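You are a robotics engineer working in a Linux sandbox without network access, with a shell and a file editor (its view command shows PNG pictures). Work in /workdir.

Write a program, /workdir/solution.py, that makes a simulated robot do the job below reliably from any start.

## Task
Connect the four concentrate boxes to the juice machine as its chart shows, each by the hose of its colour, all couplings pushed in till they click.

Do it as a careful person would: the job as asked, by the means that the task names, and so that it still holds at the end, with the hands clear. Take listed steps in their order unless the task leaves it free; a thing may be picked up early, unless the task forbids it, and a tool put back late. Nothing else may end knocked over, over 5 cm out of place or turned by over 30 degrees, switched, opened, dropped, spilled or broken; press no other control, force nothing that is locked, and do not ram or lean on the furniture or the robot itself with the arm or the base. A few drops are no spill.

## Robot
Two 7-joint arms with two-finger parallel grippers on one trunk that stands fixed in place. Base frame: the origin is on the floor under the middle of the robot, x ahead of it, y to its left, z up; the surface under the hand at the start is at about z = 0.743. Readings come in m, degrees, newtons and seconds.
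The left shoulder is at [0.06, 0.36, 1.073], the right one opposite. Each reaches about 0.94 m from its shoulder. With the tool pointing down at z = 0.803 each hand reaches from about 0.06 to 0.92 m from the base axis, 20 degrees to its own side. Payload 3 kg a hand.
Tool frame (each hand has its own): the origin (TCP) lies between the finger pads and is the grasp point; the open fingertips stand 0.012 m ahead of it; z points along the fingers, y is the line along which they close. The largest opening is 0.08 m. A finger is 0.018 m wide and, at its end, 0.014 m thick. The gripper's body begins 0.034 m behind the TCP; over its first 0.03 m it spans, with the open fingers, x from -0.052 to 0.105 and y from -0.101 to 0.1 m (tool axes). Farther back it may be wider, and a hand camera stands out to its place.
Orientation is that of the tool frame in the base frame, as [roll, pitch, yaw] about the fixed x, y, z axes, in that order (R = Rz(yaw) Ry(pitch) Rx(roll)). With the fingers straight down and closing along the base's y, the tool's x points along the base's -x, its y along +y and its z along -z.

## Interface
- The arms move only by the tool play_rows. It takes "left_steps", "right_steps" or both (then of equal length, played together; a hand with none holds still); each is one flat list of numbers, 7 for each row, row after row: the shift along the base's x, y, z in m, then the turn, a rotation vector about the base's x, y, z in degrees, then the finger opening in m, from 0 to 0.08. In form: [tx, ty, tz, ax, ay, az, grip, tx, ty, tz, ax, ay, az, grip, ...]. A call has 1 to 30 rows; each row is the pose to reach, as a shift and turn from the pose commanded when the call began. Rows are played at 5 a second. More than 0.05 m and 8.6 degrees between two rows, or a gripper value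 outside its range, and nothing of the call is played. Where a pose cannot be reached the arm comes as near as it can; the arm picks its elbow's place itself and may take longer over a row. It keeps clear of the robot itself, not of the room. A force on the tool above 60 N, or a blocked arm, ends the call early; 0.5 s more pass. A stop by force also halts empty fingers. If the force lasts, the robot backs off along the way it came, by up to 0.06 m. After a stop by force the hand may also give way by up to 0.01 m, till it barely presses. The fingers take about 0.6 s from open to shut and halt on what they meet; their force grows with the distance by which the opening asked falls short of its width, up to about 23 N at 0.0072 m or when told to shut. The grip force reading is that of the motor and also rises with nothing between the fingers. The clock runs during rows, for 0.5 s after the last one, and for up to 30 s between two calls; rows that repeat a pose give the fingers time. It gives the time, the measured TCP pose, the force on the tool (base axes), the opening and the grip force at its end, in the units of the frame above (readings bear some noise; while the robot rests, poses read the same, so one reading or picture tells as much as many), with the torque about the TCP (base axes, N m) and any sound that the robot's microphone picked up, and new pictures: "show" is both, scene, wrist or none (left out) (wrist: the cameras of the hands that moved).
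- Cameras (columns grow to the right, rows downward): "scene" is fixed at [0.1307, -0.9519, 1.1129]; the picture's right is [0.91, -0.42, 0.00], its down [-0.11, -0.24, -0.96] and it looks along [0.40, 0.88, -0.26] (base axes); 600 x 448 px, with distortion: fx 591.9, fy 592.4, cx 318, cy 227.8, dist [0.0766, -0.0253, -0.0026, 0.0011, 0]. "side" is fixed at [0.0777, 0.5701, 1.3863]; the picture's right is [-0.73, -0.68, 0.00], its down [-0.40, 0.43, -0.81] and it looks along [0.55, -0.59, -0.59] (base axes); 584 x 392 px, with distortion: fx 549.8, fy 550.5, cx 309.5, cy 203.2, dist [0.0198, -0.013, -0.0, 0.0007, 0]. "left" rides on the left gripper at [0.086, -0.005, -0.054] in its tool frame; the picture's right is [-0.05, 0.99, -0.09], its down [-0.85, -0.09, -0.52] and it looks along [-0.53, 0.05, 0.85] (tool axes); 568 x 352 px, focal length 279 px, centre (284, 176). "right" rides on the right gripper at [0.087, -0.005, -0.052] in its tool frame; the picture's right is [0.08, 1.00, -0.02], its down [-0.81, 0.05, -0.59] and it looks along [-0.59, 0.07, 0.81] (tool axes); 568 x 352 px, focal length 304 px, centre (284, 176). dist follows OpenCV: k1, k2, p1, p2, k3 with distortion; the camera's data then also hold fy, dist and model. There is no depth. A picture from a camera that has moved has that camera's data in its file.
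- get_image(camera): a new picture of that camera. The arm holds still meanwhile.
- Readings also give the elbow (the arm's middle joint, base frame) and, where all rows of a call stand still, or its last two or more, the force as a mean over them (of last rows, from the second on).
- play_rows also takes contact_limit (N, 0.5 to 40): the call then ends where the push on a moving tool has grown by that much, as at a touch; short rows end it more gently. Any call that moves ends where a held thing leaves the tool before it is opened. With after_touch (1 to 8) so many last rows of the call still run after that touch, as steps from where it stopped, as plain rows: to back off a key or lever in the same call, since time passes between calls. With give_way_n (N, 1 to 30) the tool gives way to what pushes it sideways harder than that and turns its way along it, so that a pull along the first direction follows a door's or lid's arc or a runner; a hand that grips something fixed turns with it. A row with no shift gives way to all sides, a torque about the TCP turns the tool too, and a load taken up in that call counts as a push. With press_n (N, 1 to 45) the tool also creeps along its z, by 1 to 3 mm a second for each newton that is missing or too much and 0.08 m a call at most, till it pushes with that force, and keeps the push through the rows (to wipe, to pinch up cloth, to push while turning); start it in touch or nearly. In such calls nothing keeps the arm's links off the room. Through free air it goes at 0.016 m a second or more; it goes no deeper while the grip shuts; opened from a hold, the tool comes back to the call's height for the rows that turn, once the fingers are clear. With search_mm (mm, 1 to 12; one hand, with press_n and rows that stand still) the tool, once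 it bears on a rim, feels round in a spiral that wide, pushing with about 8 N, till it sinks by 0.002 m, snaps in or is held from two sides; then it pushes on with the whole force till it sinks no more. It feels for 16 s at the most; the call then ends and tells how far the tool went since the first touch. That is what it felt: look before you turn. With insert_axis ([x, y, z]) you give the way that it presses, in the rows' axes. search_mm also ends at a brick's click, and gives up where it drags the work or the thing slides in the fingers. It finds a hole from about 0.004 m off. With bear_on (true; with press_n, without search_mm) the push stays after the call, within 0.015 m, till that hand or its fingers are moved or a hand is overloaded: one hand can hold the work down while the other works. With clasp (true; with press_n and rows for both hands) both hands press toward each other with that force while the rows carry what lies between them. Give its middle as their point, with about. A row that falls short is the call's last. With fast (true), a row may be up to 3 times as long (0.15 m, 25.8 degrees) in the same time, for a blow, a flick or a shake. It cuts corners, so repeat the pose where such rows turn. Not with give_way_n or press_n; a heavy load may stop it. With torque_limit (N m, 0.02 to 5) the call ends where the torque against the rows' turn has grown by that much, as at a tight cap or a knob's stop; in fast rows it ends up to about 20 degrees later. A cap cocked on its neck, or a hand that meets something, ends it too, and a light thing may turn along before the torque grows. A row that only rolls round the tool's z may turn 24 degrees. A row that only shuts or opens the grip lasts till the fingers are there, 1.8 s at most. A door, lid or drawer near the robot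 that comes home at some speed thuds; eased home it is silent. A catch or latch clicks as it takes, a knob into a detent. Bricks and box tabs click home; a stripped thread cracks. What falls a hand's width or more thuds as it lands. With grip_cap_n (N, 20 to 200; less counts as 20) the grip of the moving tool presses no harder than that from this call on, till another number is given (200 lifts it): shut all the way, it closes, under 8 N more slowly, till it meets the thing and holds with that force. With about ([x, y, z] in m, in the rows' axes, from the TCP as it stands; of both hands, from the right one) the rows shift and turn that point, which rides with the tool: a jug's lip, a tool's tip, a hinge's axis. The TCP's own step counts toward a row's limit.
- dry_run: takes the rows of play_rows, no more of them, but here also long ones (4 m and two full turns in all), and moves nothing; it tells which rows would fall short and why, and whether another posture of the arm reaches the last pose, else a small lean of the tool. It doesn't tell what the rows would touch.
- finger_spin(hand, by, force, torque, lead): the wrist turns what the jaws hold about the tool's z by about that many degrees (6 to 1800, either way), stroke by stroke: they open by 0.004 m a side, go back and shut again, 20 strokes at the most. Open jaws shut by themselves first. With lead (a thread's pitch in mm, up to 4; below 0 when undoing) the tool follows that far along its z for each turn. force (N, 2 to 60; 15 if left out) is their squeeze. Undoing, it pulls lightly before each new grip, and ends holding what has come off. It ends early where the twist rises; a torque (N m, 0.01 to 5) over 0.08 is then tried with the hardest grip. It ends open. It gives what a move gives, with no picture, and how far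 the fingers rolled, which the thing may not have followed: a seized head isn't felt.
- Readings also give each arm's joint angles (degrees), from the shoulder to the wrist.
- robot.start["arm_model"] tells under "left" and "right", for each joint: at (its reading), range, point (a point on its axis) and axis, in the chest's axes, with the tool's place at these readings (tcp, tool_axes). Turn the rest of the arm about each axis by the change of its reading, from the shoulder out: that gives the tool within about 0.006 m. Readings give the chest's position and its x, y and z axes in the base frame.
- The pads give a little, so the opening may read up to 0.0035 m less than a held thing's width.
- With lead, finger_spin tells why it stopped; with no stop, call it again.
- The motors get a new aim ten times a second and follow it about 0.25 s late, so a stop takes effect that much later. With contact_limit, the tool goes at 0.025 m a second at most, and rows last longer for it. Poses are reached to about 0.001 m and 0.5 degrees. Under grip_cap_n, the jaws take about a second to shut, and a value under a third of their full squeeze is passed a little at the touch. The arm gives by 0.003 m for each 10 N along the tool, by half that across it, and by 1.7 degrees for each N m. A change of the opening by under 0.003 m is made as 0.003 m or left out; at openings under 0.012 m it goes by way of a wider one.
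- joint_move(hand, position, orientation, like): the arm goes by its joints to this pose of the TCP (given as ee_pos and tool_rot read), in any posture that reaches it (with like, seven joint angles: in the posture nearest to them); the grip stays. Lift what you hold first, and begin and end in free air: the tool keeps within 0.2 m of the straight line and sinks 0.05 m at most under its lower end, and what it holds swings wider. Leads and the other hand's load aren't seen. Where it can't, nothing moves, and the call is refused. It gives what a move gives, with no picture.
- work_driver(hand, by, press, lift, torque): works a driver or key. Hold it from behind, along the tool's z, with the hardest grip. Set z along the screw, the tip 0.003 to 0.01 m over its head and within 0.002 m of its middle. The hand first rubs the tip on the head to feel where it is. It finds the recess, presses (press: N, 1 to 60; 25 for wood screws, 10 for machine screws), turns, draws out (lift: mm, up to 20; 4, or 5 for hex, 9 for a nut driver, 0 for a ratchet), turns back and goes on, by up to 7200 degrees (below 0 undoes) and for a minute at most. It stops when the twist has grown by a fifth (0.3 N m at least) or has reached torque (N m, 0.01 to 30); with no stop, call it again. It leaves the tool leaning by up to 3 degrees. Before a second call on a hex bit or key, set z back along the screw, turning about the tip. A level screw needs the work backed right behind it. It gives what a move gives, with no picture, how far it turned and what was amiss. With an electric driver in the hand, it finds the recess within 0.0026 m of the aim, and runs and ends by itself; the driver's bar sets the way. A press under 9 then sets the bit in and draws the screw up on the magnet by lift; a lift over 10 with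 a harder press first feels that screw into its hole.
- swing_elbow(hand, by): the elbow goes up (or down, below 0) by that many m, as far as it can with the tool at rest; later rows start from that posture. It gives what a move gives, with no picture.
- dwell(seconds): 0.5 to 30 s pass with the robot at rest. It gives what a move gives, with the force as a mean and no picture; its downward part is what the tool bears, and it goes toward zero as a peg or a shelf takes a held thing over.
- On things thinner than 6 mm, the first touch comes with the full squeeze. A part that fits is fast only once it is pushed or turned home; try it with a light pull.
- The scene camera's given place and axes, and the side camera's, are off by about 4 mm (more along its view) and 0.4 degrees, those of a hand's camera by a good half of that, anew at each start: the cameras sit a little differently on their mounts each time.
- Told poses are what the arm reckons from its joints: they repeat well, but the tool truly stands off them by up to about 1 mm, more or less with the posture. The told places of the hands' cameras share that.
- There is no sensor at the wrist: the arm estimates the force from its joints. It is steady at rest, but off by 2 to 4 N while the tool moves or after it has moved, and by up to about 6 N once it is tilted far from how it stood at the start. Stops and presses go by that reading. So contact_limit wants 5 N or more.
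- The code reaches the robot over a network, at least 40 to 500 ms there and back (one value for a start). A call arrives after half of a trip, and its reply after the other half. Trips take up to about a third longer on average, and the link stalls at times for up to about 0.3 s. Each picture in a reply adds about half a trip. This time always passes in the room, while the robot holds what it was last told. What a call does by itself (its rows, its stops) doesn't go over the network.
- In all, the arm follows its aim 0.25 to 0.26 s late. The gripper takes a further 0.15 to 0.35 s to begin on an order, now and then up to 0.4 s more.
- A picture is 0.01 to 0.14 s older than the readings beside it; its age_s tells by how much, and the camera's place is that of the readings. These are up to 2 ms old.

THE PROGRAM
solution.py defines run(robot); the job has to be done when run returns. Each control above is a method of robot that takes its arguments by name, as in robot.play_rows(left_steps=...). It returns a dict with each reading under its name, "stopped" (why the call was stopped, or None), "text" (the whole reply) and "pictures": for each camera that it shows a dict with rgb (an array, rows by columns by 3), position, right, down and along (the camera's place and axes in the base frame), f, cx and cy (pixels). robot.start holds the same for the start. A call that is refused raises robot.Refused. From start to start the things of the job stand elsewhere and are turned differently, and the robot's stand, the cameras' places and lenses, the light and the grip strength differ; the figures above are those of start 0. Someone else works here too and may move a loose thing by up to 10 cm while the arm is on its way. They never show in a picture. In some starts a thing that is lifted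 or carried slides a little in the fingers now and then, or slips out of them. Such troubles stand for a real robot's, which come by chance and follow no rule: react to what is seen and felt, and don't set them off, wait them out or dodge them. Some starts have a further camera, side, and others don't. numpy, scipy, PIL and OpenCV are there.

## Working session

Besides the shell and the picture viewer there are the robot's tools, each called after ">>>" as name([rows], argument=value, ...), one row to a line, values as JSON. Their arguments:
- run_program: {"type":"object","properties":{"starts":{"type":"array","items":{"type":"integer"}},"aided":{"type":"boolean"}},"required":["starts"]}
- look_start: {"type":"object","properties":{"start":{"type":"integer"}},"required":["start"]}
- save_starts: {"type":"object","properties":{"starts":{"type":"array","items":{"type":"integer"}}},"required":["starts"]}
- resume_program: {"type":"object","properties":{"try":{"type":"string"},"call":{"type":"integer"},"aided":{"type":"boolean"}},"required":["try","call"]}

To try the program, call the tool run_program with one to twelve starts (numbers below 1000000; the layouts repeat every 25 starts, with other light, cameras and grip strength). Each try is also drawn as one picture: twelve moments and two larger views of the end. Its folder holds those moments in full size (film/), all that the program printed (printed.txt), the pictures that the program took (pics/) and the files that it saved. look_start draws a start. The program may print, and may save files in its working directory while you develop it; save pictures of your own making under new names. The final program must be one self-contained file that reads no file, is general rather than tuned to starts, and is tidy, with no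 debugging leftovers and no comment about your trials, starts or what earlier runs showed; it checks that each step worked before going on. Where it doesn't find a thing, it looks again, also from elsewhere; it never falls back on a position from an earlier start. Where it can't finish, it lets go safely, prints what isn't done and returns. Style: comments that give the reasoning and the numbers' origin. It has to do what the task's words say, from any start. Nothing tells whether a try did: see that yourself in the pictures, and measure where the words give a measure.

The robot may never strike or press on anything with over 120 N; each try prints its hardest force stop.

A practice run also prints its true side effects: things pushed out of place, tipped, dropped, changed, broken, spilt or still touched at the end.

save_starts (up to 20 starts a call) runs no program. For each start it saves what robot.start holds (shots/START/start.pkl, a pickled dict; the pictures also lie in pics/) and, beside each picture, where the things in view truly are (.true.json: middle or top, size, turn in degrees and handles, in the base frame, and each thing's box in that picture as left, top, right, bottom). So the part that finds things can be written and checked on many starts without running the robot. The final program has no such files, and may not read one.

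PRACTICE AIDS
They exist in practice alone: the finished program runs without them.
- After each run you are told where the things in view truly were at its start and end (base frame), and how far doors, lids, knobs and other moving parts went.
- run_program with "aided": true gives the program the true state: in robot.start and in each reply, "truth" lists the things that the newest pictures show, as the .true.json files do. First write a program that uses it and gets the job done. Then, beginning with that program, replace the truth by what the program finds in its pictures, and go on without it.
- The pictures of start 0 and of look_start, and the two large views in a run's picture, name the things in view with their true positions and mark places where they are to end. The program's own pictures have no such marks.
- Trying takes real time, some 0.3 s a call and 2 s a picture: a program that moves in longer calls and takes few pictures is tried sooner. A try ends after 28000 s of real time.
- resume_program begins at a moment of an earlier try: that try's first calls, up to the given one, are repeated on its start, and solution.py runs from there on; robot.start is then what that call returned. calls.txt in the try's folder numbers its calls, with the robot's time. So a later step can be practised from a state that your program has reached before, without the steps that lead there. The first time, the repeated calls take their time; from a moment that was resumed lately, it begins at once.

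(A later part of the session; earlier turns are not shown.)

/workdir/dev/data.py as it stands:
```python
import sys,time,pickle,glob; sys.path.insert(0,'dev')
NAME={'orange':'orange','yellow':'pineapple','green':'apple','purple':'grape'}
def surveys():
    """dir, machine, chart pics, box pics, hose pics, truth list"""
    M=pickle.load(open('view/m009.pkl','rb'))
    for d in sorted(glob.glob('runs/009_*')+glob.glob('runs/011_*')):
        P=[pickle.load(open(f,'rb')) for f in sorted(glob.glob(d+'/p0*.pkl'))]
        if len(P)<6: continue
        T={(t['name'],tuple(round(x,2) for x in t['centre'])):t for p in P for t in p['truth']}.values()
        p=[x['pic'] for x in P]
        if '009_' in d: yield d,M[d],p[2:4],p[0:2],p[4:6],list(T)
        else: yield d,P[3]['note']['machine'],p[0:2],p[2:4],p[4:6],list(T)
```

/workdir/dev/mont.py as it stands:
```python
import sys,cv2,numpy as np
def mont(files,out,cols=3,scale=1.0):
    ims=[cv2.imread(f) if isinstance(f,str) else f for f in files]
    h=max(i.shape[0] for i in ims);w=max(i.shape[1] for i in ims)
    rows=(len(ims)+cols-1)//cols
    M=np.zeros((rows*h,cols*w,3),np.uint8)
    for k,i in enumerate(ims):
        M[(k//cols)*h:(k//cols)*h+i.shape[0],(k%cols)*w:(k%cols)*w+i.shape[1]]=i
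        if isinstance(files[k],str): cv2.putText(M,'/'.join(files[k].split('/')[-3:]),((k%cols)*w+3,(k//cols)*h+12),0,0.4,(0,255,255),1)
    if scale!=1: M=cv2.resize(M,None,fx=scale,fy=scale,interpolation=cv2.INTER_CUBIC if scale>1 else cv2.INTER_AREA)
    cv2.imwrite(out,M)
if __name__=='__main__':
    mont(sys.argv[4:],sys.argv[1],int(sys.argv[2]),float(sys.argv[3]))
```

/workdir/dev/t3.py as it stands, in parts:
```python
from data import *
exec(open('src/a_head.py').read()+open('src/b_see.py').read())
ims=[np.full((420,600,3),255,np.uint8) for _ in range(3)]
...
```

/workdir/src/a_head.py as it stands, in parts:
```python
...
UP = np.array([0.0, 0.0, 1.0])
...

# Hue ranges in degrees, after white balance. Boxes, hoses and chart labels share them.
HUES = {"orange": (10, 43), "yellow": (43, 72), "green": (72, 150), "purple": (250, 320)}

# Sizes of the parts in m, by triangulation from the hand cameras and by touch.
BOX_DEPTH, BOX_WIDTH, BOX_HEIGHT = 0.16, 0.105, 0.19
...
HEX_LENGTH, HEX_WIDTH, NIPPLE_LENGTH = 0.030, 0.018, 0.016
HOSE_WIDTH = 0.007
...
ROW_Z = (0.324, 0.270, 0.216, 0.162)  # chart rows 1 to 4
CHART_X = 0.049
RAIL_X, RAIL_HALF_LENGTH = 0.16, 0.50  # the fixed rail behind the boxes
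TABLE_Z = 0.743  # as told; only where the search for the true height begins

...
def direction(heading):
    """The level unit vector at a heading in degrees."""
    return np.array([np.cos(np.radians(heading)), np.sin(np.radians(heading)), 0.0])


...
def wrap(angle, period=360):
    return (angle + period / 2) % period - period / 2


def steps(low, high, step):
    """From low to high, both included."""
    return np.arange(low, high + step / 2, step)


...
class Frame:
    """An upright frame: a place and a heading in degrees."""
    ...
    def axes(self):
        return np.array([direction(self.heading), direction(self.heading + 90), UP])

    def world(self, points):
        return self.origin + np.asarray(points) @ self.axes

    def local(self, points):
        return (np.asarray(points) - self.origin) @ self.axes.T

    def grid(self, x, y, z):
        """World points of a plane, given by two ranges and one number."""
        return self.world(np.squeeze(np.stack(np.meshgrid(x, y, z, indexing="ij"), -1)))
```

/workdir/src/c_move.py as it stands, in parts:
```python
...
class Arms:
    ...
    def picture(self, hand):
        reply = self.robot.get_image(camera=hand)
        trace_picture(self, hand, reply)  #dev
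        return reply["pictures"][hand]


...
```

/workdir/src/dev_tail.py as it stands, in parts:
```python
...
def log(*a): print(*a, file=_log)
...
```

View /workdir/view/b.png

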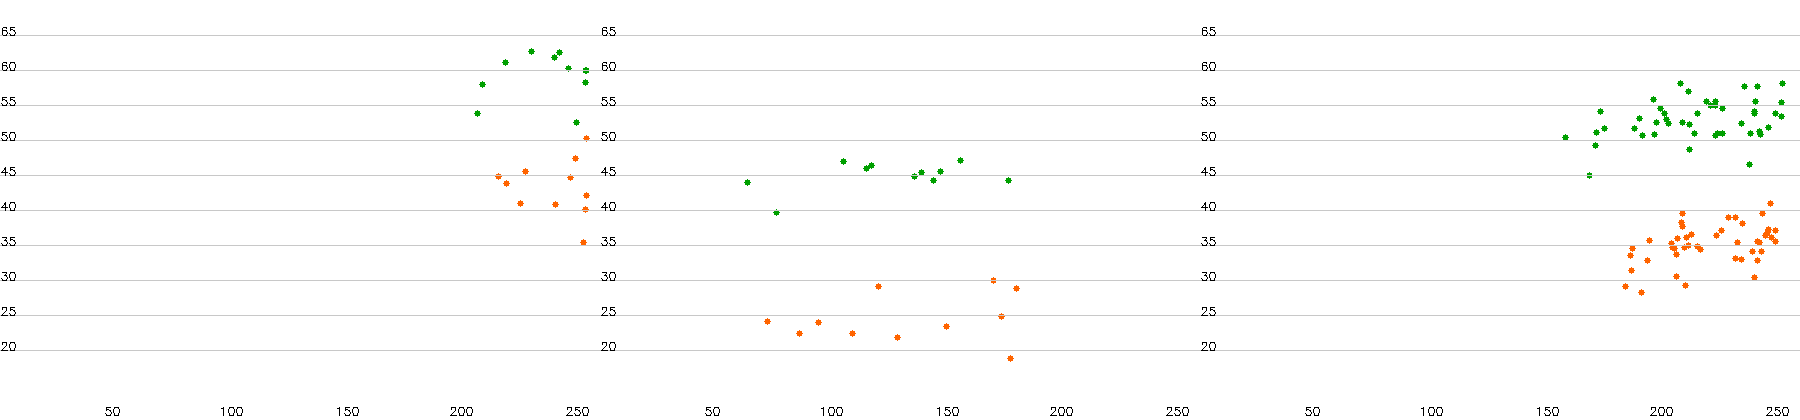

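```bash
cd /workdir && python3 - <<'E'
s=open('src/a_head.py').read()
a=s.index('# Hue ranges'); b=s.index('# Sizes of the parts')
s=s[:a]+'COLOURS = ("orange", "yellow", "green", "purple")  # by rising hue\n\n'+s[b:]
s=s.replace('RAIL_X, RAIL_HALF_LENGTH = 0.16, 0.50  # the fixed rail behind the boxes\n','RAIL_X = 0.165  # the fixed rail behind the boxes\nEDGE_X, EDGE_Y = -0.333, 0.6  # the table\'s front and side edges\n')
open('src/a_head.py','w').write(s)
E
cat > src/b_see.py <<'E'
# ------------------------------------------------------------------------------------ seeing

class View:
    """A hand camera's picture that can be read at points of the room."""

    def __init__(self, picture, cast=1.0):
        self.position = np.array(picture["position"], float)
        self.axes = np.array([picture["right"], picture["down"], picture["along"]], float)
        self.focal, self.centre = picture["f"], np.array([picture["cx"], picture["cy"]])
        rgb = np.asarray(picture["rgb"], np.float32)
        # The colour cast is divided out, less so near 255, where clipping has already removed it.
        self.rgb = np.float32(rgb / (cast + (1 - cast) * (rgb / 255) ** 12))
        self.layers = colour_layers(self.rgb)

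    def pixels(self, points):
        seen = (np.asarray(points) - self.position) @ self.axes.T
        return seen[..., :2] / np.maximum(seen[..., 2:], 1e-3) * self.focal + self.centre

    def read(self, points, image=None):
        """The picture, or a layer of its size, at a grid of points; 0 where out of view."""
        at = np.float32(self.pixels(points))
        return cv2.remap(self.rgb if image is None else image, at, None, cv2.INTER_LINEAR)

    def blank(self, corners):
        """Take the outline of a convex thing out of the colour layers."""
        outline = cv2.convexHull(np.int32(np.clip(self.pixels(corners), -20000, 20000)))
        for layer in self.layers.values():
            cv2.fillConvexPoly(layer, outline, 0)


def ramp(value, low, high):
    return np.clip((value - low) / (high - low), 0, 1)


def colour_layers(rgb):
    """For each colour, from 0 to 1, how clearly each pixel has it."""
    hue, saturation, value = cv2.split(cv2.cvtColor(rgb, cv2.COLOR_RGB2HSV))
    vivid = ramp(saturation, 0.12, 0.4) * ramp(saturation * value, 20, 45)
    # Bright light shifts orange toward yellow, so the border between them rises with it.
    border = 36 + 8.5 * ramp(value, 120, 220)
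    yellow, warm = ramp(hue, border - 3, border + 3), (hue > 10) & (hue < 75)
    shares = (warm * (1 - yellow), warm * yellow, (hue >= 75) & (hue < 150), (hue > 250) & (hue < 320))
    return {colour: np.float32(vivid * share) for colour, share in zip(COLOURS, shares)}


def colour_cast(view, machine):
    """A camera's colour cast, from the grey steel of the table."""
    table = view.read(machine.grid(steps(-0.32, -0.08, 0.004), steps(-0.55, 0.55, 0.004), 0))
    high, low = table.max(2), table.min(2)
    grey = table[(low > 0.6 * high) & (high > 60) & (high < 235)]
    return np.median(grey / grey.mean(1, keepdims=True), 0) if len(grey) else 1.0


def match(image, template, mask=None):
    """Normalised correlation of a template at each place where it lies wholly in the image."""
    mask = None if mask is None else np.uint8(mask)
    score = cv2.matchTemplate(image, np.float32(template), cv2.TM_CCOEFF_NORMED, mask=mask)
    return np.where(np.abs(score) <= 1, score, 0)


def cover(image, template):
    """The image's mean under a template, at the same places as match."""
    return cv2.matchTemplate(image, np.float32(template / template.sum()), cv2.TM_CCORR)


def peak(score):
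    return np.unravel_index(np.argmax(score), score.shape)


def padded(offsets, span):
    """The range that a template of this span covers when shifted by each of the offsets."""
    return offsets[0] + span[0] + (span[1] - span[0]) * np.arange(len(offsets) + len(span) - 1)


def fit_chart(views, guess, turns, xs, y_reach, z_reach, step):
    """The machine frame near a guess in which the chart's pattern of ink fits best."""
    y, z = steps(-0.14, 0.14, step), steps(0.132, 0.358, step)
    Y, Z = np.meshgrid(y, z, indexing="ij")
    off_row = np.min([np.abs(Z - row) for row in ROW_Z], 0)
    off_number, off_label = np.abs(Y - 0.1105), np.abs(Y + 0.056)
    ink = (off_row < 0.0225) & ((off_number < 0.0215) | (off_label < 0.078))
    ink |= (off_row < 0.005) & (np.abs(Y) < 0.13) | (Z > 0.355)
    lettering = (off_row < 0.019) & ((off_number < 0.015) | (off_label < 0.052))
    ys, zs = steps(-y_reach, y_reach, step), steps(-z_reach, z_reach, step)
    paleness = [view.rgb.min(2) for view in views]  # every ink is dark in some channel
    best = (-1, guess)
    for turn, x in itertools.product(turns, xs):
        frame = Frame(guess.origin, guess.heading + turn)
        plane = frame.grid(CHART_X + x, padded(ys, y), padded(zs, z))
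        score = np.mean([match(view.read(plane, pale), ~ink, ~lettering)
                         for view, pale in zip(views, paleness)], 0)
        i, j = peak(score)
        if score[i, j] > best[0]:
            best = (score[i, j], Frame(frame.world([x, ys[i], zs[j]]), frame.heading))
    return best


def find_machine(views):
    """The machine's frame, or None if its chart isn't seen."""
    ahead = Frame(np.array([0.78, 0.0, TABLE_Z]), 0.0)
    _, rough = fit_chart(views, ahead, steps(-30, 30, 6), steps(-0.24, 0.24, 0.012), 0.6, 0.03, 0.005)
    score, machine = fit_chart(views, rough, steps(-5, 5, 0.5), steps(-0.012, 0.012, 0.002),
                               0.012, 0.009, 0.0015)
    return machine if score > 0.6 else None


def read_chart(views, machine):
    """The index of the port for each colour, or None if the four labels' hues aren't distinct."""
    hues = []
    for z in ROW_Z:
        label = machine.grid(CHART_X, steps(-0.13, 0.018, 0.002), steps(z - 0.019, z + 0.019, 0.002))
        hue, saturation, _ = cv2.split(cv2.cvtColor(np.vstack([view.read(label) for view in views]),
                                                    cv2.COLOR_RGB2HSV))
        hues.append(np.median(hue[saturation >= np.percentile(saturation, 70)]))
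    ports = np.argsort(hues)
    return dict(zip(COLOURS, ports)) if np.diff(np.sort(hues)).min() > 10 else None


def fit_box(view, colour, guess, turns, reach, step):
    """The frame near a guess in which a box's top, coloured with a white tape along it, fits best."""
    x, y = steps(-0.088, 0.088, step), steps(-0.06, 0.06, step)
    X, Y = np.meshgrid(x, y, indexing="ij")
    top, middle = (np.abs(X) < BOX_DEPTH / 2) & (np.abs(Y) < BOX_WIDTH / 2), np.abs(Y) < 0.021
    shifts = steps(-reach, reach, step)
    # In the glare orange and yellow tops look alike; the sides tell them apart.
    alike = COLOURS[:2] if colour in COLOURS[:2] else [colour]
    paint = sum(view.layers[name] for name in alike)
    bright_paint, paleness = paint * view.rgb.max(2), view.rgb.min(2)
    best = (-1, guess)
    for turn in turns:
        frame = Frame(guess.origin, guess.heading + turn)
        plane = frame.grid(padded(shifts, x), padded(shifts, y), BOX_HEIGHT)
        score = (match(view.read(plane, bright_paint), top & ~middle)
                 + match(view.read(plane, paleness), top & middle, top | middle)) / 2
        score *= ramp(cover(view.read(plane, paint), top & ~middle), 0, 0.3)
        # The line of sight to the box's middle passes through the coloured band of a side.
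        sides = view.read(plane - 0.1 * UP, view.layers[colour])
        score *= ramp(cover(sides, np.hypot(X, Y) < 0.04), 0.1, 0.35)
        i, j = peak(score)
        if score[i, j] > best[0]:
            best = (score[i, j], Frame(frame.world([shifts[i], shifts[j], 0]), frame.heading))
    return best


def find_box(views, machine, colour):
    """The frame under a box's middle, x from its socket to its back; None if it isn't seen."""
    _, rough = max((fit_box(view, colour, machine, steps(-90, 80, 10), 0.7, 0.008) for view in views),
                   key=lambda fit: fit[0])
    score, box = fit_box(nearest_view(views, rough.origin), colour, rough, steps(-10, 10, 1), 0.018, 0.001)
    box.heading = machine.heading + wrap(box.heading - machine.heading, 180)
    box.score = score  #dev
    return box if score > 0.55 else None


def nearest_view(views, point):
    return min(views, key=lambda view: np.linalg.norm(view.position - point))


def fit_couplings(view, colour, area, headings, x_reach, y_reach, step):
    """Where couplings of a colour fit in a level area, best first, as (score, frame): the frame
    is at the middle of the hexagon and heads for the nipple."""
    span = steps(-0.042, 0.042, step)
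    xs, ys = steps(-x_reach, x_reach, step), steps(-y_reach, y_reach, step)
    image = view.read(area.grid(padded(xs, span), padded(ys, span), 0), view.layers[colour])
    scores = []
    for heading in headings:
        X, Y, _ = np.moveaxis(Frame(area.origin, heading).local(area.grid(span, span, 0)), -1, 0)
        hexagon = (ramp(HEX_LENGTH / 2 - np.abs(X), -step, step) * ramp(0.0102 - np.abs(Y), -step, step))
        # Behind the hexagon come 10 mm of bare ferrule, then the hose; the nipple is white.
        hose = (X < -0.025) * ramp(HOSE_WIDTH / 2 - np.abs(Y), -0.002, 0.002)
        near = (X > -0.04) & (X < 0.034) & (np.abs(Y) < np.where(np.abs(X) < 0.024, 0.017, 0.008))
        scores.append(match(image, hexagon + hose, near) * ramp(cover(image, hexagon), 0.2, 0.45))
    best, which = np.max(scores, 0), np.argmax(scores, 0)
    tops = (best == ndimage.maximum_filter(best, int(0.03 / step))) & (best > 0.55)
    fits = [(best[i, j], Frame(area.world([xs[i], ys[j], 0]), headings[which[i, j]]))
            for i, j in np.argwhere(tops)]
    return sorted(fits, key=lambda fit: -fit[0])


class TableMap:
    """The colours on the table as seen from above, each place from the nearest view."""
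    STEP = 0.002

    def __init__(self, views, machine):
        self.machine = machine
        self.xs, self.ys = steps(EDGE_X - 0.08, RAIL_X, self.STEP), steps(-0.7, 0.7, self.STEP)
        self.points = machine.grid(self.xs, self.ys, HOSE_WIDTH / 2)
        nearest = np.argmin([np.linalg.norm(self.points - view.position, axis=-1) for view in views], 0)
        self.layers = {colour: np.choose(nearest, [view.read(self.points, view.layers[colour]) for view in views])
                       for colour in COLOURS}

    def read(self, colour, points):
        cells = (self.machine.local(points)[..., :2] - [self.xs[0], self.ys[0]]) / self.STEP
        return ndimage.map_coordinates(self.layers[colour], np.moveaxis(cells, -1, 0), order=1)

    def trace(self, colour, coupling):
        """Points 1 cm apart from a coupling's middle along its hose, as far as that is seen."""
        heading = coupling.heading + 180
        line = [coupling.world([-back, 0, 0]) for back in (0, 0.01, 0.02)]
        turns, ahead = steps(-45, 45, 3), steps(0.006, 0.03, 0.002)
        unseen = 0
        while len(line) < 50 and unseen < 5:  # another hose may hide up to 5 cm of it
            rays = line[-1] + ahead[:, None, None] * np.array([direction(heading + turn) for turn in turns])
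            support = np.average(self.read(colour, rays), 0, 1 / ahead)
            heading += turns[np.argmax(support - 0.001 * np.abs(turns))]
            line.append(line[-1] + 0.01 * direction(heading))
            unseen = 0 if support.max() > 0.25 else unseen + 1
        return np.array(line[:len(line) - unseen])


E
cat > dev/t2.py <<'E'
from data import *
exec(open('src/a_head.py').read()+open('src/b_see.py').read())
from mont import mont
ims=[]; B={}
for d,m,ch,bx,ho,T in surveys():
    m=Frame(*m); casts=[colour_cast(View(p),m) for p in ho]
    ch,bx,ho=[[View(p,c) for p,c in zip(x,casts)] for x in(ch,bx,ho)]
    t0=time.time(); line=d[-3:]+' '+''.join(map(str,read_chart(ch,m).values())); B[d[-3:]]={'m':(m.origin,m.heading)}
    for c in COLOURS:
        b=find_box(bx,m,c)
        if b is None: line+=' | NONE'; continue
        B[d[-3:]][c]=(b.origin,b.heading)
        line+=' | %.2f %.3f %.3f %3d'%(b.score,*m.local(b.origin)[:2],b.heading-m.heading)
        for v in ho: v.blank(b.grid([-.084,.084],[-.056,.056],[.015,.195]).reshape(-1,3))
    for v in ho: v.blank(m.grid([.04,.2],[-.155,.155],[.1,.44]).reshape(-1,3))
    t1=time.time()
    if '011' in d:
        tm=TableMap(ho,m); im=255-sum(tm.layers[c][...,None]*(255-np.array(k)) for c,k in zip(COLOURS,((0,110,255),(0,220,220),(0,170,0),(200,0,160)))); im=im.clip(0,255).astype(np.uint8).copy()
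        px=lambda p:tuple(((m.local(p)[:2]-[tm.xs[0],tm.ys[0]])/.002)[::-1].round().astype(int))
        for c in COLOURS:
            line+=' | '
            for v,s in zip(ho,(1,-1)):
                for sc,f in fit_couplings(v,c,Frame(m.world([-.16,s*.32,.009]),m.heading),steps(0,345,15),.22,.34,.002):
                    line+='%.2f '%sc; cv2.line(im,px(f.origin),px(f.world([.04,0,0])),(0,0,0)); 
                    for q in tm.trace(c,f)[:25]: cv2.circle(im,px(q),0,(0,0,0))
        im=im[::-1,::-1].copy(); cv2.putText(im,d[-3:],(3,15),0,.5,(0,0,0)); ims.append(im[40:,80:-80])
    print(line,'%.1f %.1f'%(t1-t0,time.time()-t1))
mont(ims,'view/b.png',3,1); pickle.dump(B,open('view/boxes.pkl','wb'))
E
python3 dev/t2.py
```

```text
200 1230 | 0.94 0.055 0.408  40 | 0.95 0.044 -0.410 -26 | 0.95 0.026 0.214   2 | NONE 2.4 0.0
202 1230 | 0.91 0.058 0.427  33 | 0.86 0.073 -0.403  -9 | 0.93 0.024 0.257  18 | 0.80 0.072 -0.261  -5 2.4 0.0
204 1230 | 0.93 0.008 0.407  13 | 0.92 0.042 -0.406 -34 | 0.95 0.054 0.230  12 | 0.94 0.035 -0.230 -20 2.3 0.0
206 1230 | 0.93 0.036 0.472  60 | 0.88 0.047 -0.455 -32 | 0.94 0.026 0.273  25 | 0.94 0.012 -0.245 -10 2.4 0.0
208 1230 | 0.93 0.014 0.419 -56 | 0.93 -0.003 -0.452 -77 | 0.89 0.052 0.214   3 | 0.70 0.080 -0.222   6 2.4 0.0
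213 1230 | 0.94 0.064 0.478  25 | 0.93 0.018 -0.396  12 | 0.62 0.030 0.232   0 | 0.79 0.044 -0.234 -30 2.4 0.0
216 1230 | 0.91 -0.027 0.447  39 | 0.93 0.014 -0.401 -45 | 0.89 0.055 0.259 -51 | 0.84 0.031 -0.237 -23 2.4 0.0
218 1230 | 0.90 0.053 0.404  -1 | 0.94 -0.009 -0.388  14 | 0.90 0.043 0.217  -4 | 0.72 0.070 -0.239   5 2.3 0.0
219 1230 | 0.92 0.054 0.440  46 | 0.94 0.026 -0.447 -30 | NONE | NONE 2.5 0.0
220 1230 | 0.94 0.034 0.445  14 | 0.71 0.069 -0.445  11 | 0.95 0.009 0.227  26 | 0.78 0.063 -0.230 -16 2.5 0.0
222 1230 | 0.93 0.010 0.390 -29 | 0.90 0.028 -0.455  -3 | 0.93 0.073 0.226   3 | 0.81 0.034 -0.243  -9 2.4 0.0
224 1230 | 0.92 0.031 0.406 -46 | 0.91 0.043 -0.454 -42 | 0.94 0.017 0.206  28 | 0.61 0.080 -0.288 -15 2.3 0.0
301 1230 | 0.93 0.021 0.429  40 | 0.86 0.032 -0.395  39 | 0.94 0.027 0.213  15 | 0.55 0.109 -0.234  -7 | 0.90 0.90 0.86 0.79  | 0.94 0.67 0.92  | 0.77 0.91  | 0.81 0.87  2.4 3.2
305 1230 | 0.94 0.032 0.383  26 | 0.68 0.011 -0.422  51 | NONE | NONE | 0.92 0.63 0.62 0.93 0.60  | 0.96 0.65 0.59 0.59 0.89 0.81 0.64  | 0.88 0.65 0.58 0.66  | 0.91 0.88  2.4 3.2
307 1230 | 0.92 0.060 0.408  -7 | 0.94 0.023 -0.382   7 | 0.96 0.003 0.231   9 | 0.67 0.125 -0.233  -6 | 0.89 0.94  | 0.92 0.93  | 0.89 0.69  | 0.90 0.90  2.4 3.3
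309 1230 | 0.90 0.023 0.410  -5 | 0.73 0.047 0.407  -5 | 0.94 0.014 0.221  15 | 0.84 0.031 -0.231 -15 | 0.79 0.90  | 0.84 0.72 0.75 0.63 0.61  | 0.82  | 0.93 0.85  2.6 3.6
310 1230 | 0.92 0.057 0.392 -11 | 0.92 -0.011 -0.397  15 | 0.69 0.075 0.214   1 | NONE | 0.84 0.79 0.77 0.95 0.72  | 0.95 0.91  | 0.76 0.87  | 0.87 0.92  2.6 3.3
311 1230 | 0.93 -0.001 0.364  -6 | 0.89 0.029 -0.423   9 | 0.95 0.014 0.204  18 | 0.61 0.115 -0.222  -3 | 0.94 0.92 0.68 0.64 0.60  | 0.95 0.94  | 0.90 0.88  | 0.91 0.93  2.5 3.3
312 1230 | 0.93 0.015 0.409 -14 | 0.92 0.012 -0.433  16 | 0.92 0.041 0.239   7 | 0.61 0.099 -0.279   8 | 0.88 0.87  | 0.93 0.95  | 0.72 0.91  | 0.96 0.94  2.7 3.5
314 1230 | 0.94 0.002 0.468  28 | 0.82 0.047 -0.405 -28 | 0.94 0.029 0.223  16 | 0.88 0.049 -0.246 -17 | 0.97 0.87  | 0.88 0.83  | 0.79 0.87  | 0.88 0.87  2.5 3.4
315 1230 | 0.94 0.054 0.391  12 | 0.89 0.057 -0.451 -25 | 0.93 0.057 0.248  18 | NONE | 0.96 0.56 0.55 0.96 0.70 0.66 0.60  | 0.87 0.59 0.91  | 0.91 0.87  | 0.89 0.90  2.7 3.4
317 1230 | 0.92 0.066 0.419   1 | 0.91 0.032 -0.435   0 | 0.95 0.019 0.212  17 | 0.73 0.078 -0.250  -7 | 0.91 0.91  | 0.95 0.94  | 0.88 0.94  | 0.93 0.91  2.6 3.3
321 1230 | 0.93 0.055 0.422  42 | 0.92 0.046 -0.428  34 | NONE | 0.88 0.045 -0.234 -17 | 0.91 0.64 0.94  | 0.92 0.58 0.87  | 0.88 0.65 0.63 0.85  | 0.90 0.90  2.6 3.4
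```

View /workdir/view/b.png

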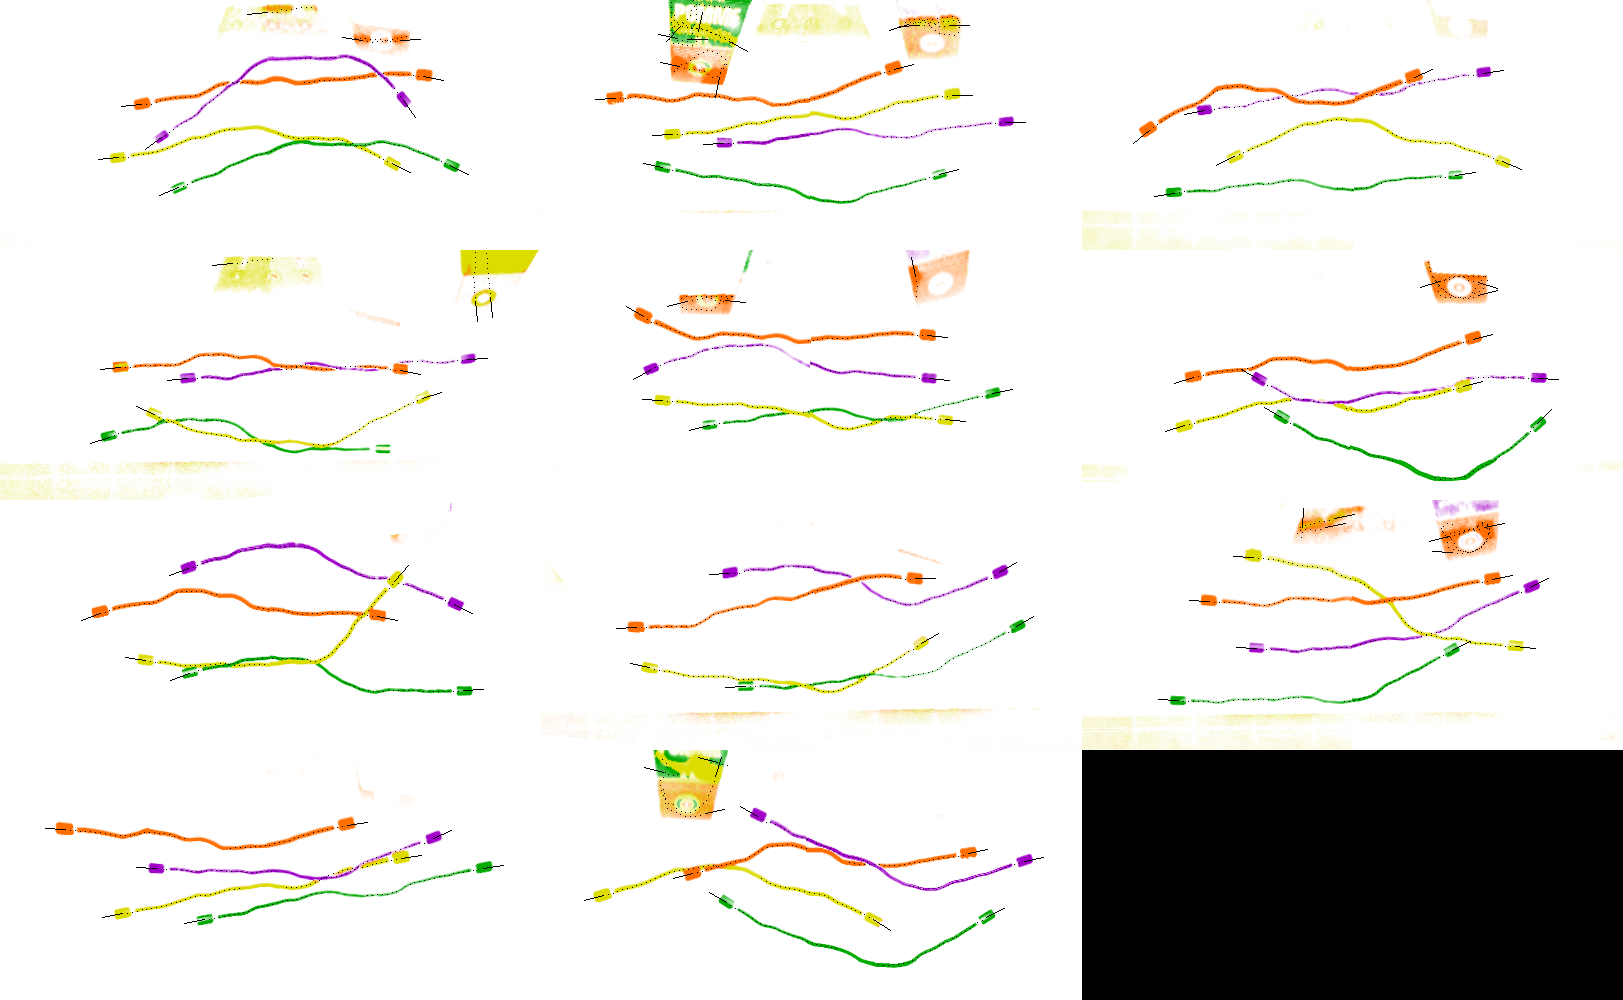

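```bash
cd /workdir && python3 - <<'E'
s=open('src/b_see.py').read()
a=s.index('def colour_layers'); b=s.index('def colour_cast')
s=s[:a]+'''def colour_layers(rgb):
    """For each colour, from 0 to 1, how clearly each pixel has it."""
    hue, saturation, value = cv2.split(cv2.cvtColor(rgb, cv2.COLOR_RGB2HSV))
    vivid = ramp(saturation, 0.08, 0.33) * ramp(saturation * value, 15, 40)
    # Floor tiles and bare cardboard are faintly warm, so warm colours have to be stronger.
    warm = ramp(saturation, 0.12, 0.42) * ramp(saturation * value, 35, 65) * (hue > 10) * (hue < 75)
    # Bright light shifts orange toward yellow, so the border between them rises with it.
    yellow = ramp(hue - 8.5 * ramp(value, 120, 220), 33, 39)
    layers = (warm * (1 - yellow), warm * yellow,
              vivid * (hue >= 75) * (hue < 150), vivid * (hue > 250) * (hue < 320))
    return dict(zip(COLOURS, np.float32(layers)))


def main_hue(rgb):
    """The hue of a patch's paint, whatever lettering it bears."""
    hue, saturation, value = cv2.split(cv2.cvtColor(rgb, cv2.COLOR_RGB2HSV))
    return np.median(hue[saturation * value >= np.percentile(saturation * value, 70)])


'''+s[b:]
a=s.index('        hue, saturation, _ = cv2.split(cv2.cvtColor(np.vstack'); b=s.index('    ports = np.argsort(hues)')
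s=s[:a]+'        hues.append(main_hue(np.vstack([view.read(label) for view in views])))\n'+s[b:]
a=s.index('def fit_box('); b=s.index('def nearest_view')
s=s[:a]+'''def fit_boxes(view, colours, guess, turns, reach, step):
    """Where a box's top, coloured with a white tape along it, fits near a guess: (score, frame)."""
    x, y = steps(-0.088, 0.088, step), steps(-0.06, 0.06, step)
    X, Y = np.meshgrid(x, y, indexing="ij")
    top, middle = (np.abs(X) < BOX_DEPTH / 2) & (np.abs(Y) < BOX_WIDTH / 2), np.abs(Y) < 0.021
    shifts = steps(-reach, reach, step)
    paint = sum(view.layers[colour] for colour in colours)
    # The light comes from above, so a top is brighter than the sides of the same colour.
    bright_paint, paleness = paint * view.rgb.max(2), view.rgb.min(2)
    fits = []
    for turn in turns:
        frame = Frame(guess.origin, guess.heading + turn)
        plane = frame.grid(padded(shifts, x), padded(shifts, y), BOX_HEIGHT)
        score = (match(view.read(plane, bright_paint), top & ~middle)
                 + match(view.read(plane, paleness), top & middle, top | middle)) / 2
        score *= ramp(cover(view.read(plane, paint), top & ~middle), 0, 0.3)
        fits += [(score[i, j], Frame(frame.world([shifts[i], shifts[j], 0]), frame.heading))
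                 for i, j in peaks(score, 0.1 / step, 0.5)]
    return fits


def find_boxes(views, machine):
    """For each box that is seen, the frame under its middle, with x from its socket to its back."""
    boxes = {}
    # In the glare orange and yellow tops look alike, so they are sought together.
    for colours in (("orange", "yellow"), ("green",), ("purple",)):
        rough = [fit for view in views
                 for fit in fit_boxes(view, colours, machine, steps(-90, 80, 10), 0.7, 0.008)]
        fine = [fit for _, guess in distinct(rough, 0.1)[:len(colours) + 1]
                for fit in fit_boxes(nearest_view(views, guess.origin), colours, guess,
                                     steps(-10, 10, 1), 0.018, 0.001)]
        found = [box for score, box in distinct(fine, 0.1)[:len(colours)] if score > 0.7]
        for score, box in fine: box.score = score  #dev
        if len(found) == len(colours):
            boxes.update(zip(colours, sorted(found, key=lambda box: side_hue(views, box))))
    for box in boxes.values():
        box.heading = machine.heading + wrap(box.heading - machine.heading, 180)
    return boxes


def side_hue(views, box):
    """The hue of the band round the upper half of a box, on the side that faces the camera."""
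    view = nearest_view(views, box.origin)
    x, y, _ = box.local(view.position)
    across, band = steps(-0.045, 0.045, 0.003), steps(0.115, 0.175, 0.003)
    if abs(x) > abs(y):
        return main_hue(view.read(box.grid(np.sign(x) * BOX_DEPTH / 2, across, band)))
    return main_hue(view.read(box.grid(across, np.sign(y) * BOX_WIDTH / 2, band)))


'''+s[b:]
s=s.replace('''def padded(''','''def peaks(score, cells_apart, least):
    return np.argwhere((score == ndimage.maximum_filter(score, int(cells_apart))) & (score > least))


def distinct(fits, apart):
    """Of (score, frame) pairs, best first, those that don't lie near a better one."""
    kept = []
    for score, frame in sorted(fits, key=lambda fit: -fit[0]):
        if all(np.linalg.norm(frame.origin - other.origin) > apart for _, other in kept):
            kept.append((score, frame))
    return kept


def padded(''')
s=s.replace('''        scores.append(match(image, hexagon + hose, near) * ramp(cover(image, hexagon), 0.2, 0.45))
    best, which = np.max(scores, 0), np.argmax(scores, 0)
    tops = (best == ndimage.maximum_filter(best, int(0.03 / step))) & (best > 0.55)
    fits = [(best[i, j], Frame(area.world([xs[i], ys[j], 0]), headings[which[i, j]]))
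            for i, j in np.argwhere(tops)]
    return sorted(fits, key=lambda fit: -fit[0])
''','''        near &= (np.abs(X) > 0.015) | (np.abs(Y) > 0.004)  # the upper flat may glare white
        scores.append(match(image, hexagon + hose, near) * ramp(cover(image, hexagon * near), 0.1, 0.3))
    best, which = np.max(scores, 0), np.argmax(scores, 0)
    return [(best[i, j], Frame(area.world([xs[i], ys[j], 0]), headings[which[i, j]]))
            for i, j in peaks(best, 0.03 / step, 0.55)]
''').replace('fit in a level area, best first, as','fit in a level area, as')
open('src/b_see.py','w').write(s)
s=open('dev/t2.py').read()
s=s.replace("    for c in COLOURS:\n        b=find_box(bx,m,c)","    BB=find_boxes(bx,m)\n    for c in COLOURS:\n        b=BB.get(c)")
open('dev/t2.py','w').write(s)
E
python3 dev/t2.py
```

```text
200 1230 | 0.94 0.055 0.408  39 | 0.95 0.044 -0.410 -26 | 0.95 0.026 0.214   2 | 0.96 0.028 -0.243  -8 2.3 0.0
202 1230 | 0.91 0.058 0.427  33 | 0.84 0.072 -0.403  -9 | 0.93 0.024 0.257  18 | 0.94 0.048 -0.259  -5 2.2 0.0
204 1230 | 0.93 0.008 0.407  13 | 0.91 0.042 -0.406 -34 | 0.95 0.055 0.230  12 | 0.94 0.035 -0.230 -20 2.1 0.0
206 1230 | 0.93 0.036 0.472  60 | 0.86 0.046 -0.456 -33 | 0.95 0.026 0.273  25 | 0.95 0.011 -0.245 -10 2.3 0.0
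208 1230 | 0.93 0.014 0.419 -56 | 0.93 -0.003 -0.452 -77 | 0.94 0.046 0.213   2 | 0.96 0.029 -0.227   7 2.1 0.0
213 1230 | 0.94 0.063 0.478  25 | 0.93 0.018 -0.396  12 | 0.95 0.006 0.233   1 | 0.95 0.021 -0.221 -30 1.8 0.0
216 1230 | 0.91 -0.027 0.447  39 | 0.92 0.014 -0.401 -45 | 0.90 0.056 0.260 -51 | 0.95 0.017 -0.231 -23 2.1 0.0
218 1230 | 0.90 0.053 0.404  -1 | 0.94 -0.009 -0.388  14 | 0.90 0.043 0.217  -4 | 0.95 0.027 -0.243   5 1.9 0.0
219 1230 | 0.93 0.054 0.440  46 | 0.94 0.026 -0.447 -30 | 0.94 0.032 0.244 -17 | 0.95 0.061 -0.279   0 2.1 0.0
220 1230 | NONE | NONE | 0.95 0.009 0.226  26 | 0.92 0.043 -0.225 -16 2.2 0.0
222 1230 | 0.93 0.009 0.390 -29 | 0.90 0.028 -0.455  -3 | 0.93 0.073 0.226   3 | 0.94 0.013 -0.239  -8 2.6 0.0
224 1230 | 0.92 0.031 0.406 -46 | 0.91 0.042 -0.454 -42 | 0.94 0.017 0.206  28 | 0.96 0.035 -0.275 -10 2.1 0.0
301 1230 | 0.93 0.021 0.429  40 | 0.86 0.032 -0.395  39 | 0.94 0.028 0.213  15 | 0.96 0.047 -0.227   0 | 0.85 0.87  | 0.90 0.90  | 0.87 0.93  | 0.83 0.86  2.2 3.4
305 1230 | NONE | NONE | 0.96 -0.002 0.222  -5 | 0.95 0.042 -0.239   2 | 0.91 0.92  | 0.94 0.84  | 0.91 0.85  | 0.95 0.88  2.0 3.3
307 1230 | 0.92 0.060 0.408  -7 | 0.94 0.022 -0.382   7 | 0.96 0.003 0.231   9 | 0.94 0.073 -0.227  -6 | 0.86 0.96  | 0.90 0.87  | 0.86 0.83  | 0.91 0.91  2.3 3.4
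309 1230 | NONE | NONE | 0.94 0.015 0.222  15 | 0.93 0.018 -0.227 -14 | 0.86 0.84  | 0.85 0.65 0.69  | 0.81 0.84  | 0.94 0.85  2.2 3.4
310 1230 | 0.92 0.057 0.392 -11 | 0.92 -0.011 -0.397  15 | 0.93 0.033 0.212  -1 | 0.95 0.057 -0.237  16 | 0.82 0.94  | 0.92 0.88  | 0.82 0.89  | 0.85 0.95  2.2 3.4
311 1230 | 0.93 -0.001 0.364  -6 | 0.89 0.029 -0.423   9 | 0.95 0.014 0.204  18 | 0.95 0.053 -0.219   0 | 0.92 0.89  | 0.93 0.95  | 0.94 0.89  | 0.93 0.93  2.2 3.5
312 1230 | 0.93 0.015 0.409 -14 | 0.92 0.012 -0.433  16 | 0.95 0.041 0.238   6 | 0.95 0.046 -0.287   3 | 0.85 0.81  | 0.92 0.94  | 0.78 0.89  | 0.95 0.94  2.1 3.4
314 1230 | 0.94 0.002 0.468  28 | 0.80 0.049 -0.406 -28 | 0.94 0.029 0.223  16 | 0.94 0.042 -0.243 -17 | 0.96 0.83  | 0.88 0.77  | 0.91 0.86  | 0.84 0.57 0.83  2.1 3.3
315 1230 | 0.95 0.054 0.391  12 | 0.88 0.057 -0.451 -25 | 0.94 0.057 0.249  18 | 0.94 0.046 -0.223  10 | 0.94 0.96  | 0.81 0.90  | 0.90 0.90  | 0.95 0.87  2.4 3.4
317 1230 | 0.92 0.066 0.419   1 | 0.91 0.032 -0.435   0 | 0.95 0.019 0.212  17 | 0.96 0.036 -0.244  -6 | 0.93 0.89  | 0.93 0.94  | 0.94 0.92  | 0.92 0.88  2.2 3.4
321 1230 | 0.93 0.055 0.422  42 | 0.92 0.046 -0.428  34 | 0.95 0.025 0.247  -4 | 0.95 0.038 -0.231 -16 | 0.90 0.92  | 0.91 0.86  | 0.93 0.89  | 0.88 0.87  2.1 3.3
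```

```bash
cd /workdir && python3 - <<'E'
s=open('src/b_see.py').read()
s=s.replace('def fit_boxes(view, colours, guess','def fit_boxes(view, guess')
s=s.replace('''    paint = sum(view.layers[colour] for colour in colours)
    # The light comes from above, so a top is brighter than the sides of the same colour.
    bright_paint, paleness = paint * view.rgb.max(2), view.rgb.min(2)
''','''    # The light comes from above, so a top is paler than the sides, but much brighter.
    value, paleness = view.rgb.max(2), view.rgb.min(2)
    paint = ramp(value - paleness, 10, 45) * value
''')
s=s.replace('''        score = (match(view.read(plane, bright_paint), top & ~middle)
                 + match(view.read(plane, paleness), top & middle, top | middle)) / 2
        score *= ramp(cover(view.read(plane, paint), top & ~middle), 0, 0.3)
''','''        painted, pale = view.read(plane, paint), view.read(plane, paleness)
        score = (match(painted, top & ~middle) + match(pale, top & middle, top | middle)) / 2
        score *= ramp(cover(painted, top & ~middle), 0, 80)
''')
a=s.index('def find_boxes('); b=s.index('def side_hue')
s=s[:a]+'''def find_boxes(views, machine):
    """By colour, the frame under each box's middle, with x from its socket to its back; None
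    unless all four are seen."""
    rough = [fit for view in views for fit in fit_boxes(view, machine, steps(-90, 80, 10), 0.7, 0.008)]
    fine = [fit for _, guess in distinct(rough, 0.1)[:6]
            for fit in fit_boxes(nearest_view(views, guess.origin), guess, steps(-10, 10, 1), 0.018, 0.001)]
    # A box's ends look alike from above; the socket is in the one toward the table's front.
    boxes = [Frame(box.origin, machine.heading + wrap(box.heading - machine.heading, 180))
             for score, box in distinct(fine, 0.1)[:4] if score > 0.72]
    log('box scores', [round(float(s), 2) for s, _ in distinct(fine, .1)])  #dev
    order = by_hue([side_hue(views, box) for box in boxes])
    return order and {colour: boxes[index] for colour, index in order.items()}


'''+s[b:]
s=s.replace('''    ports = np.argsort(hues)
    return dict(zip(COLOURS, ports)) if np.diff(np.sort(hues)).min() > 10 else None
''','''    return by_hue(hues)
''')
s=s.replace('''def colour_cast(''','''def by_hue(hues):
    """Which of four hues is each colour's, by their order; None unless they are four distinct ones."""
    if len(hues) != len(COLOURS) or np.diff(np.sort(hues)).min() < 6:
        return None
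    return dict(zip(COLOURS, np.argsort(hues)))


def colour_cast(''')
open('src/b_see.py','w').write(s)
s=open('dev/t2.py').read()
s=s.replace("BB=find_boxes(bx,m)","log=lambda *a:print(a[1],end='');BB=find_boxes(bx,m) or {}").replace("%.2f %.3f %.3f %3d'%(b.score,","%3d %.3f %.3f %3d'%(side_hue(bx,b),")
open('dev/t2.py','w').write(s)
E
python3 dev/t2.py | cut -c1-140
```

```text
[0.96, 0.93, 0.92, 0.91]200 1230 | NONE | NONE | NONE | NONE 1.2 0.0
[0.94, 0.92, 0.9, 0.86]202 1230 |  24 0.059 0.428  33 |  45 0.073 -0.403  -8 |  74 0.024 0.257  18 | 295 0.048 -0.259  -5 1.1 0.0
[0.94, 0.93, 0.92, 0.91]204 1230 |  22 0.008 0.407  13 |  44 0.042 -0.406 -34 |  72 0.055 0.230  12 | 295 0.035 -0.230 -20 1.2 0.0
[0.94, 0.94, 0.92, 0.88]206 1230 |  29 0.036 0.472  60 |  46 0.047 -0.455 -32 |  90 0.026 0.273  25 | 309 0.011 -0.245 -10 1.1 0.0
[0.95, 0.91, 0.91, 0.9]208 1230 |  23 0.013 0.419 -56 |  43 -0.004 -0.452 -77 |  87 0.046 0.213   2 | 288 0.029 -0.227   7 1.1 0.0
[0.95, 0.93, 0.91, 0.91]213 1230 |  24 0.063 0.478  25 |  41 0.018 -0.396  12 |  88 0.006 0.233   1 | 290 0.021 -0.221 -30 1.2 0.0
[0.95, 0.91, 0.9, 0.89]216 1230 |  25 -0.026 0.447  39 |  47 0.014 -0.402 -45 |  80 0.056 0.260 -51 | 296 0.017 -0.231 -23 1.1 0.0
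[0.95, 0.92, 0.91, 0.9]218 1230 |  23 0.053 0.403  -1 |  45 -0.009 -0.388  14 |  86 0.043 0.217  -4 | 293 0.027 -0.243   5 1.1 0.0
[0.94, 0.93, 0.92, 0.9]219 1230 |  28 0.054 0.440  46 |  46 0.026 -0.447 -30 |  71 0.032 0.244 -17 | 295 0.062 -0.279   0 1.2 0.0
[0.92, 0.92, 0.91, 0.85]220 1230 |  21 0.034 0.445  14 |  42 0.068 -0.445  11 |  88 0.009 0.226  26 | 335 0.043 -0.224 -15 1.2 0.0
[0.94, 0.92, 0.92, 0.9]222 1230 |  22 0.010 0.390 -29 |  39 0.028 -0.455  -3 |  90 0.074 0.226   3 | 290 0.013 -0.239  -8 1.1 0.0
[0.95, 0.93, 0.91, 0.9]224 1230 |  22 0.031 0.405 -45 |  46 0.043 -0.454 -42 |  80 0.017 0.206  28 | 326 0.036 -0.275 -10 1.2 0.0
[0.95, 0.92, 0.91, 0.89]301 1230 |  27 0.021 0.429  40 |  49 0.034 -0.395  39 |  91 0.028 0.213  15 | 298 0.048 -0.227   0 | 0.85 0.87  | 0.
[0.96, 0.94, 0.93, 0.86]305 1230 |  22 0.032 0.383  26 |  47 0.012 -0.421  51 |  63 -0.002 0.222  -5 | 308 0.043 -0.239   2 | 0.91 0.92  | 0
[0.95, 0.95, 0.92, 0.91]307 1230 |  27 0.060 0.408  -7 |  39 0.073 -0.227  -6 |  46 0.023 -0.382   7 |  93 0.003 0.231   9 | 0.86 0.96  | 0.
[0.92, 0.9, 0.89, 0.74]309 1230 |  27 0.023 0.410  -5 |  43 0.043 -0.406   3 |  70 0.014 0.221  15 | 324 0.017 -0.228 -14 | 0.86 0.84  | 0.8
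[0.94, 0.92, 0.89, 0.89]310 1230 |  19 0.057 0.392 -11 |  41 -0.011 -0.397  15 |  86 0.033 0.213  -1 | 297 0.057 -0.237  16 | 0.82 0.94  | 0
[0.93, 0.93, 0.92, 0.89]311 1230 |  25 -0.001 0.364  -6 |  32 0.053 -0.219   0 |  45 0.029 -0.424   9 |  77 0.014 0.204  18 | 0.92 0.89  | 0
[0.95, 0.93, 0.91, 0.91]312 1230 |  23 0.015 0.409 -14 |  42 0.013 -0.432  16 |  93 0.042 0.238   6 | 284 0.046 -0.287   3 | 0.85 0.81  | 0.
[0.94, 0.94, 0.9, 0.87]314 1230 |  19 0.002 0.468  28 |  43 0.046 -0.403 -28 |  62 0.029 0.223  17 | 293 0.042 -0.243 -17 | 0.96 0.83  | 0.8
[0.94, 0.94, 0.93, 0.91]315 1230 |  23 0.054 0.391  12 |  43 0.057 -0.450 -25 |  82 0.057 0.249  18 | 295 0.047 -0.224   9 | 0.94 0.96  | 0.
[0.95, 0.93, 0.91, 0.91]317 1230 |  18 0.066 0.419   1 |  45 0.032 -0.435   0 |  82 0.019 0.212  17 | 299 0.036 -0.244  -6 | 0.93 0.89  | 0.
[0.92, 0.92, 0.91, 0.89]321 1230 |  25 0.055 0.422  42 |  44 0.046 -0.428  34 |  65 0.026 0.247  -4 | 292 0.038 -0.231 -16 | 0.90 0.92  | 0.
```

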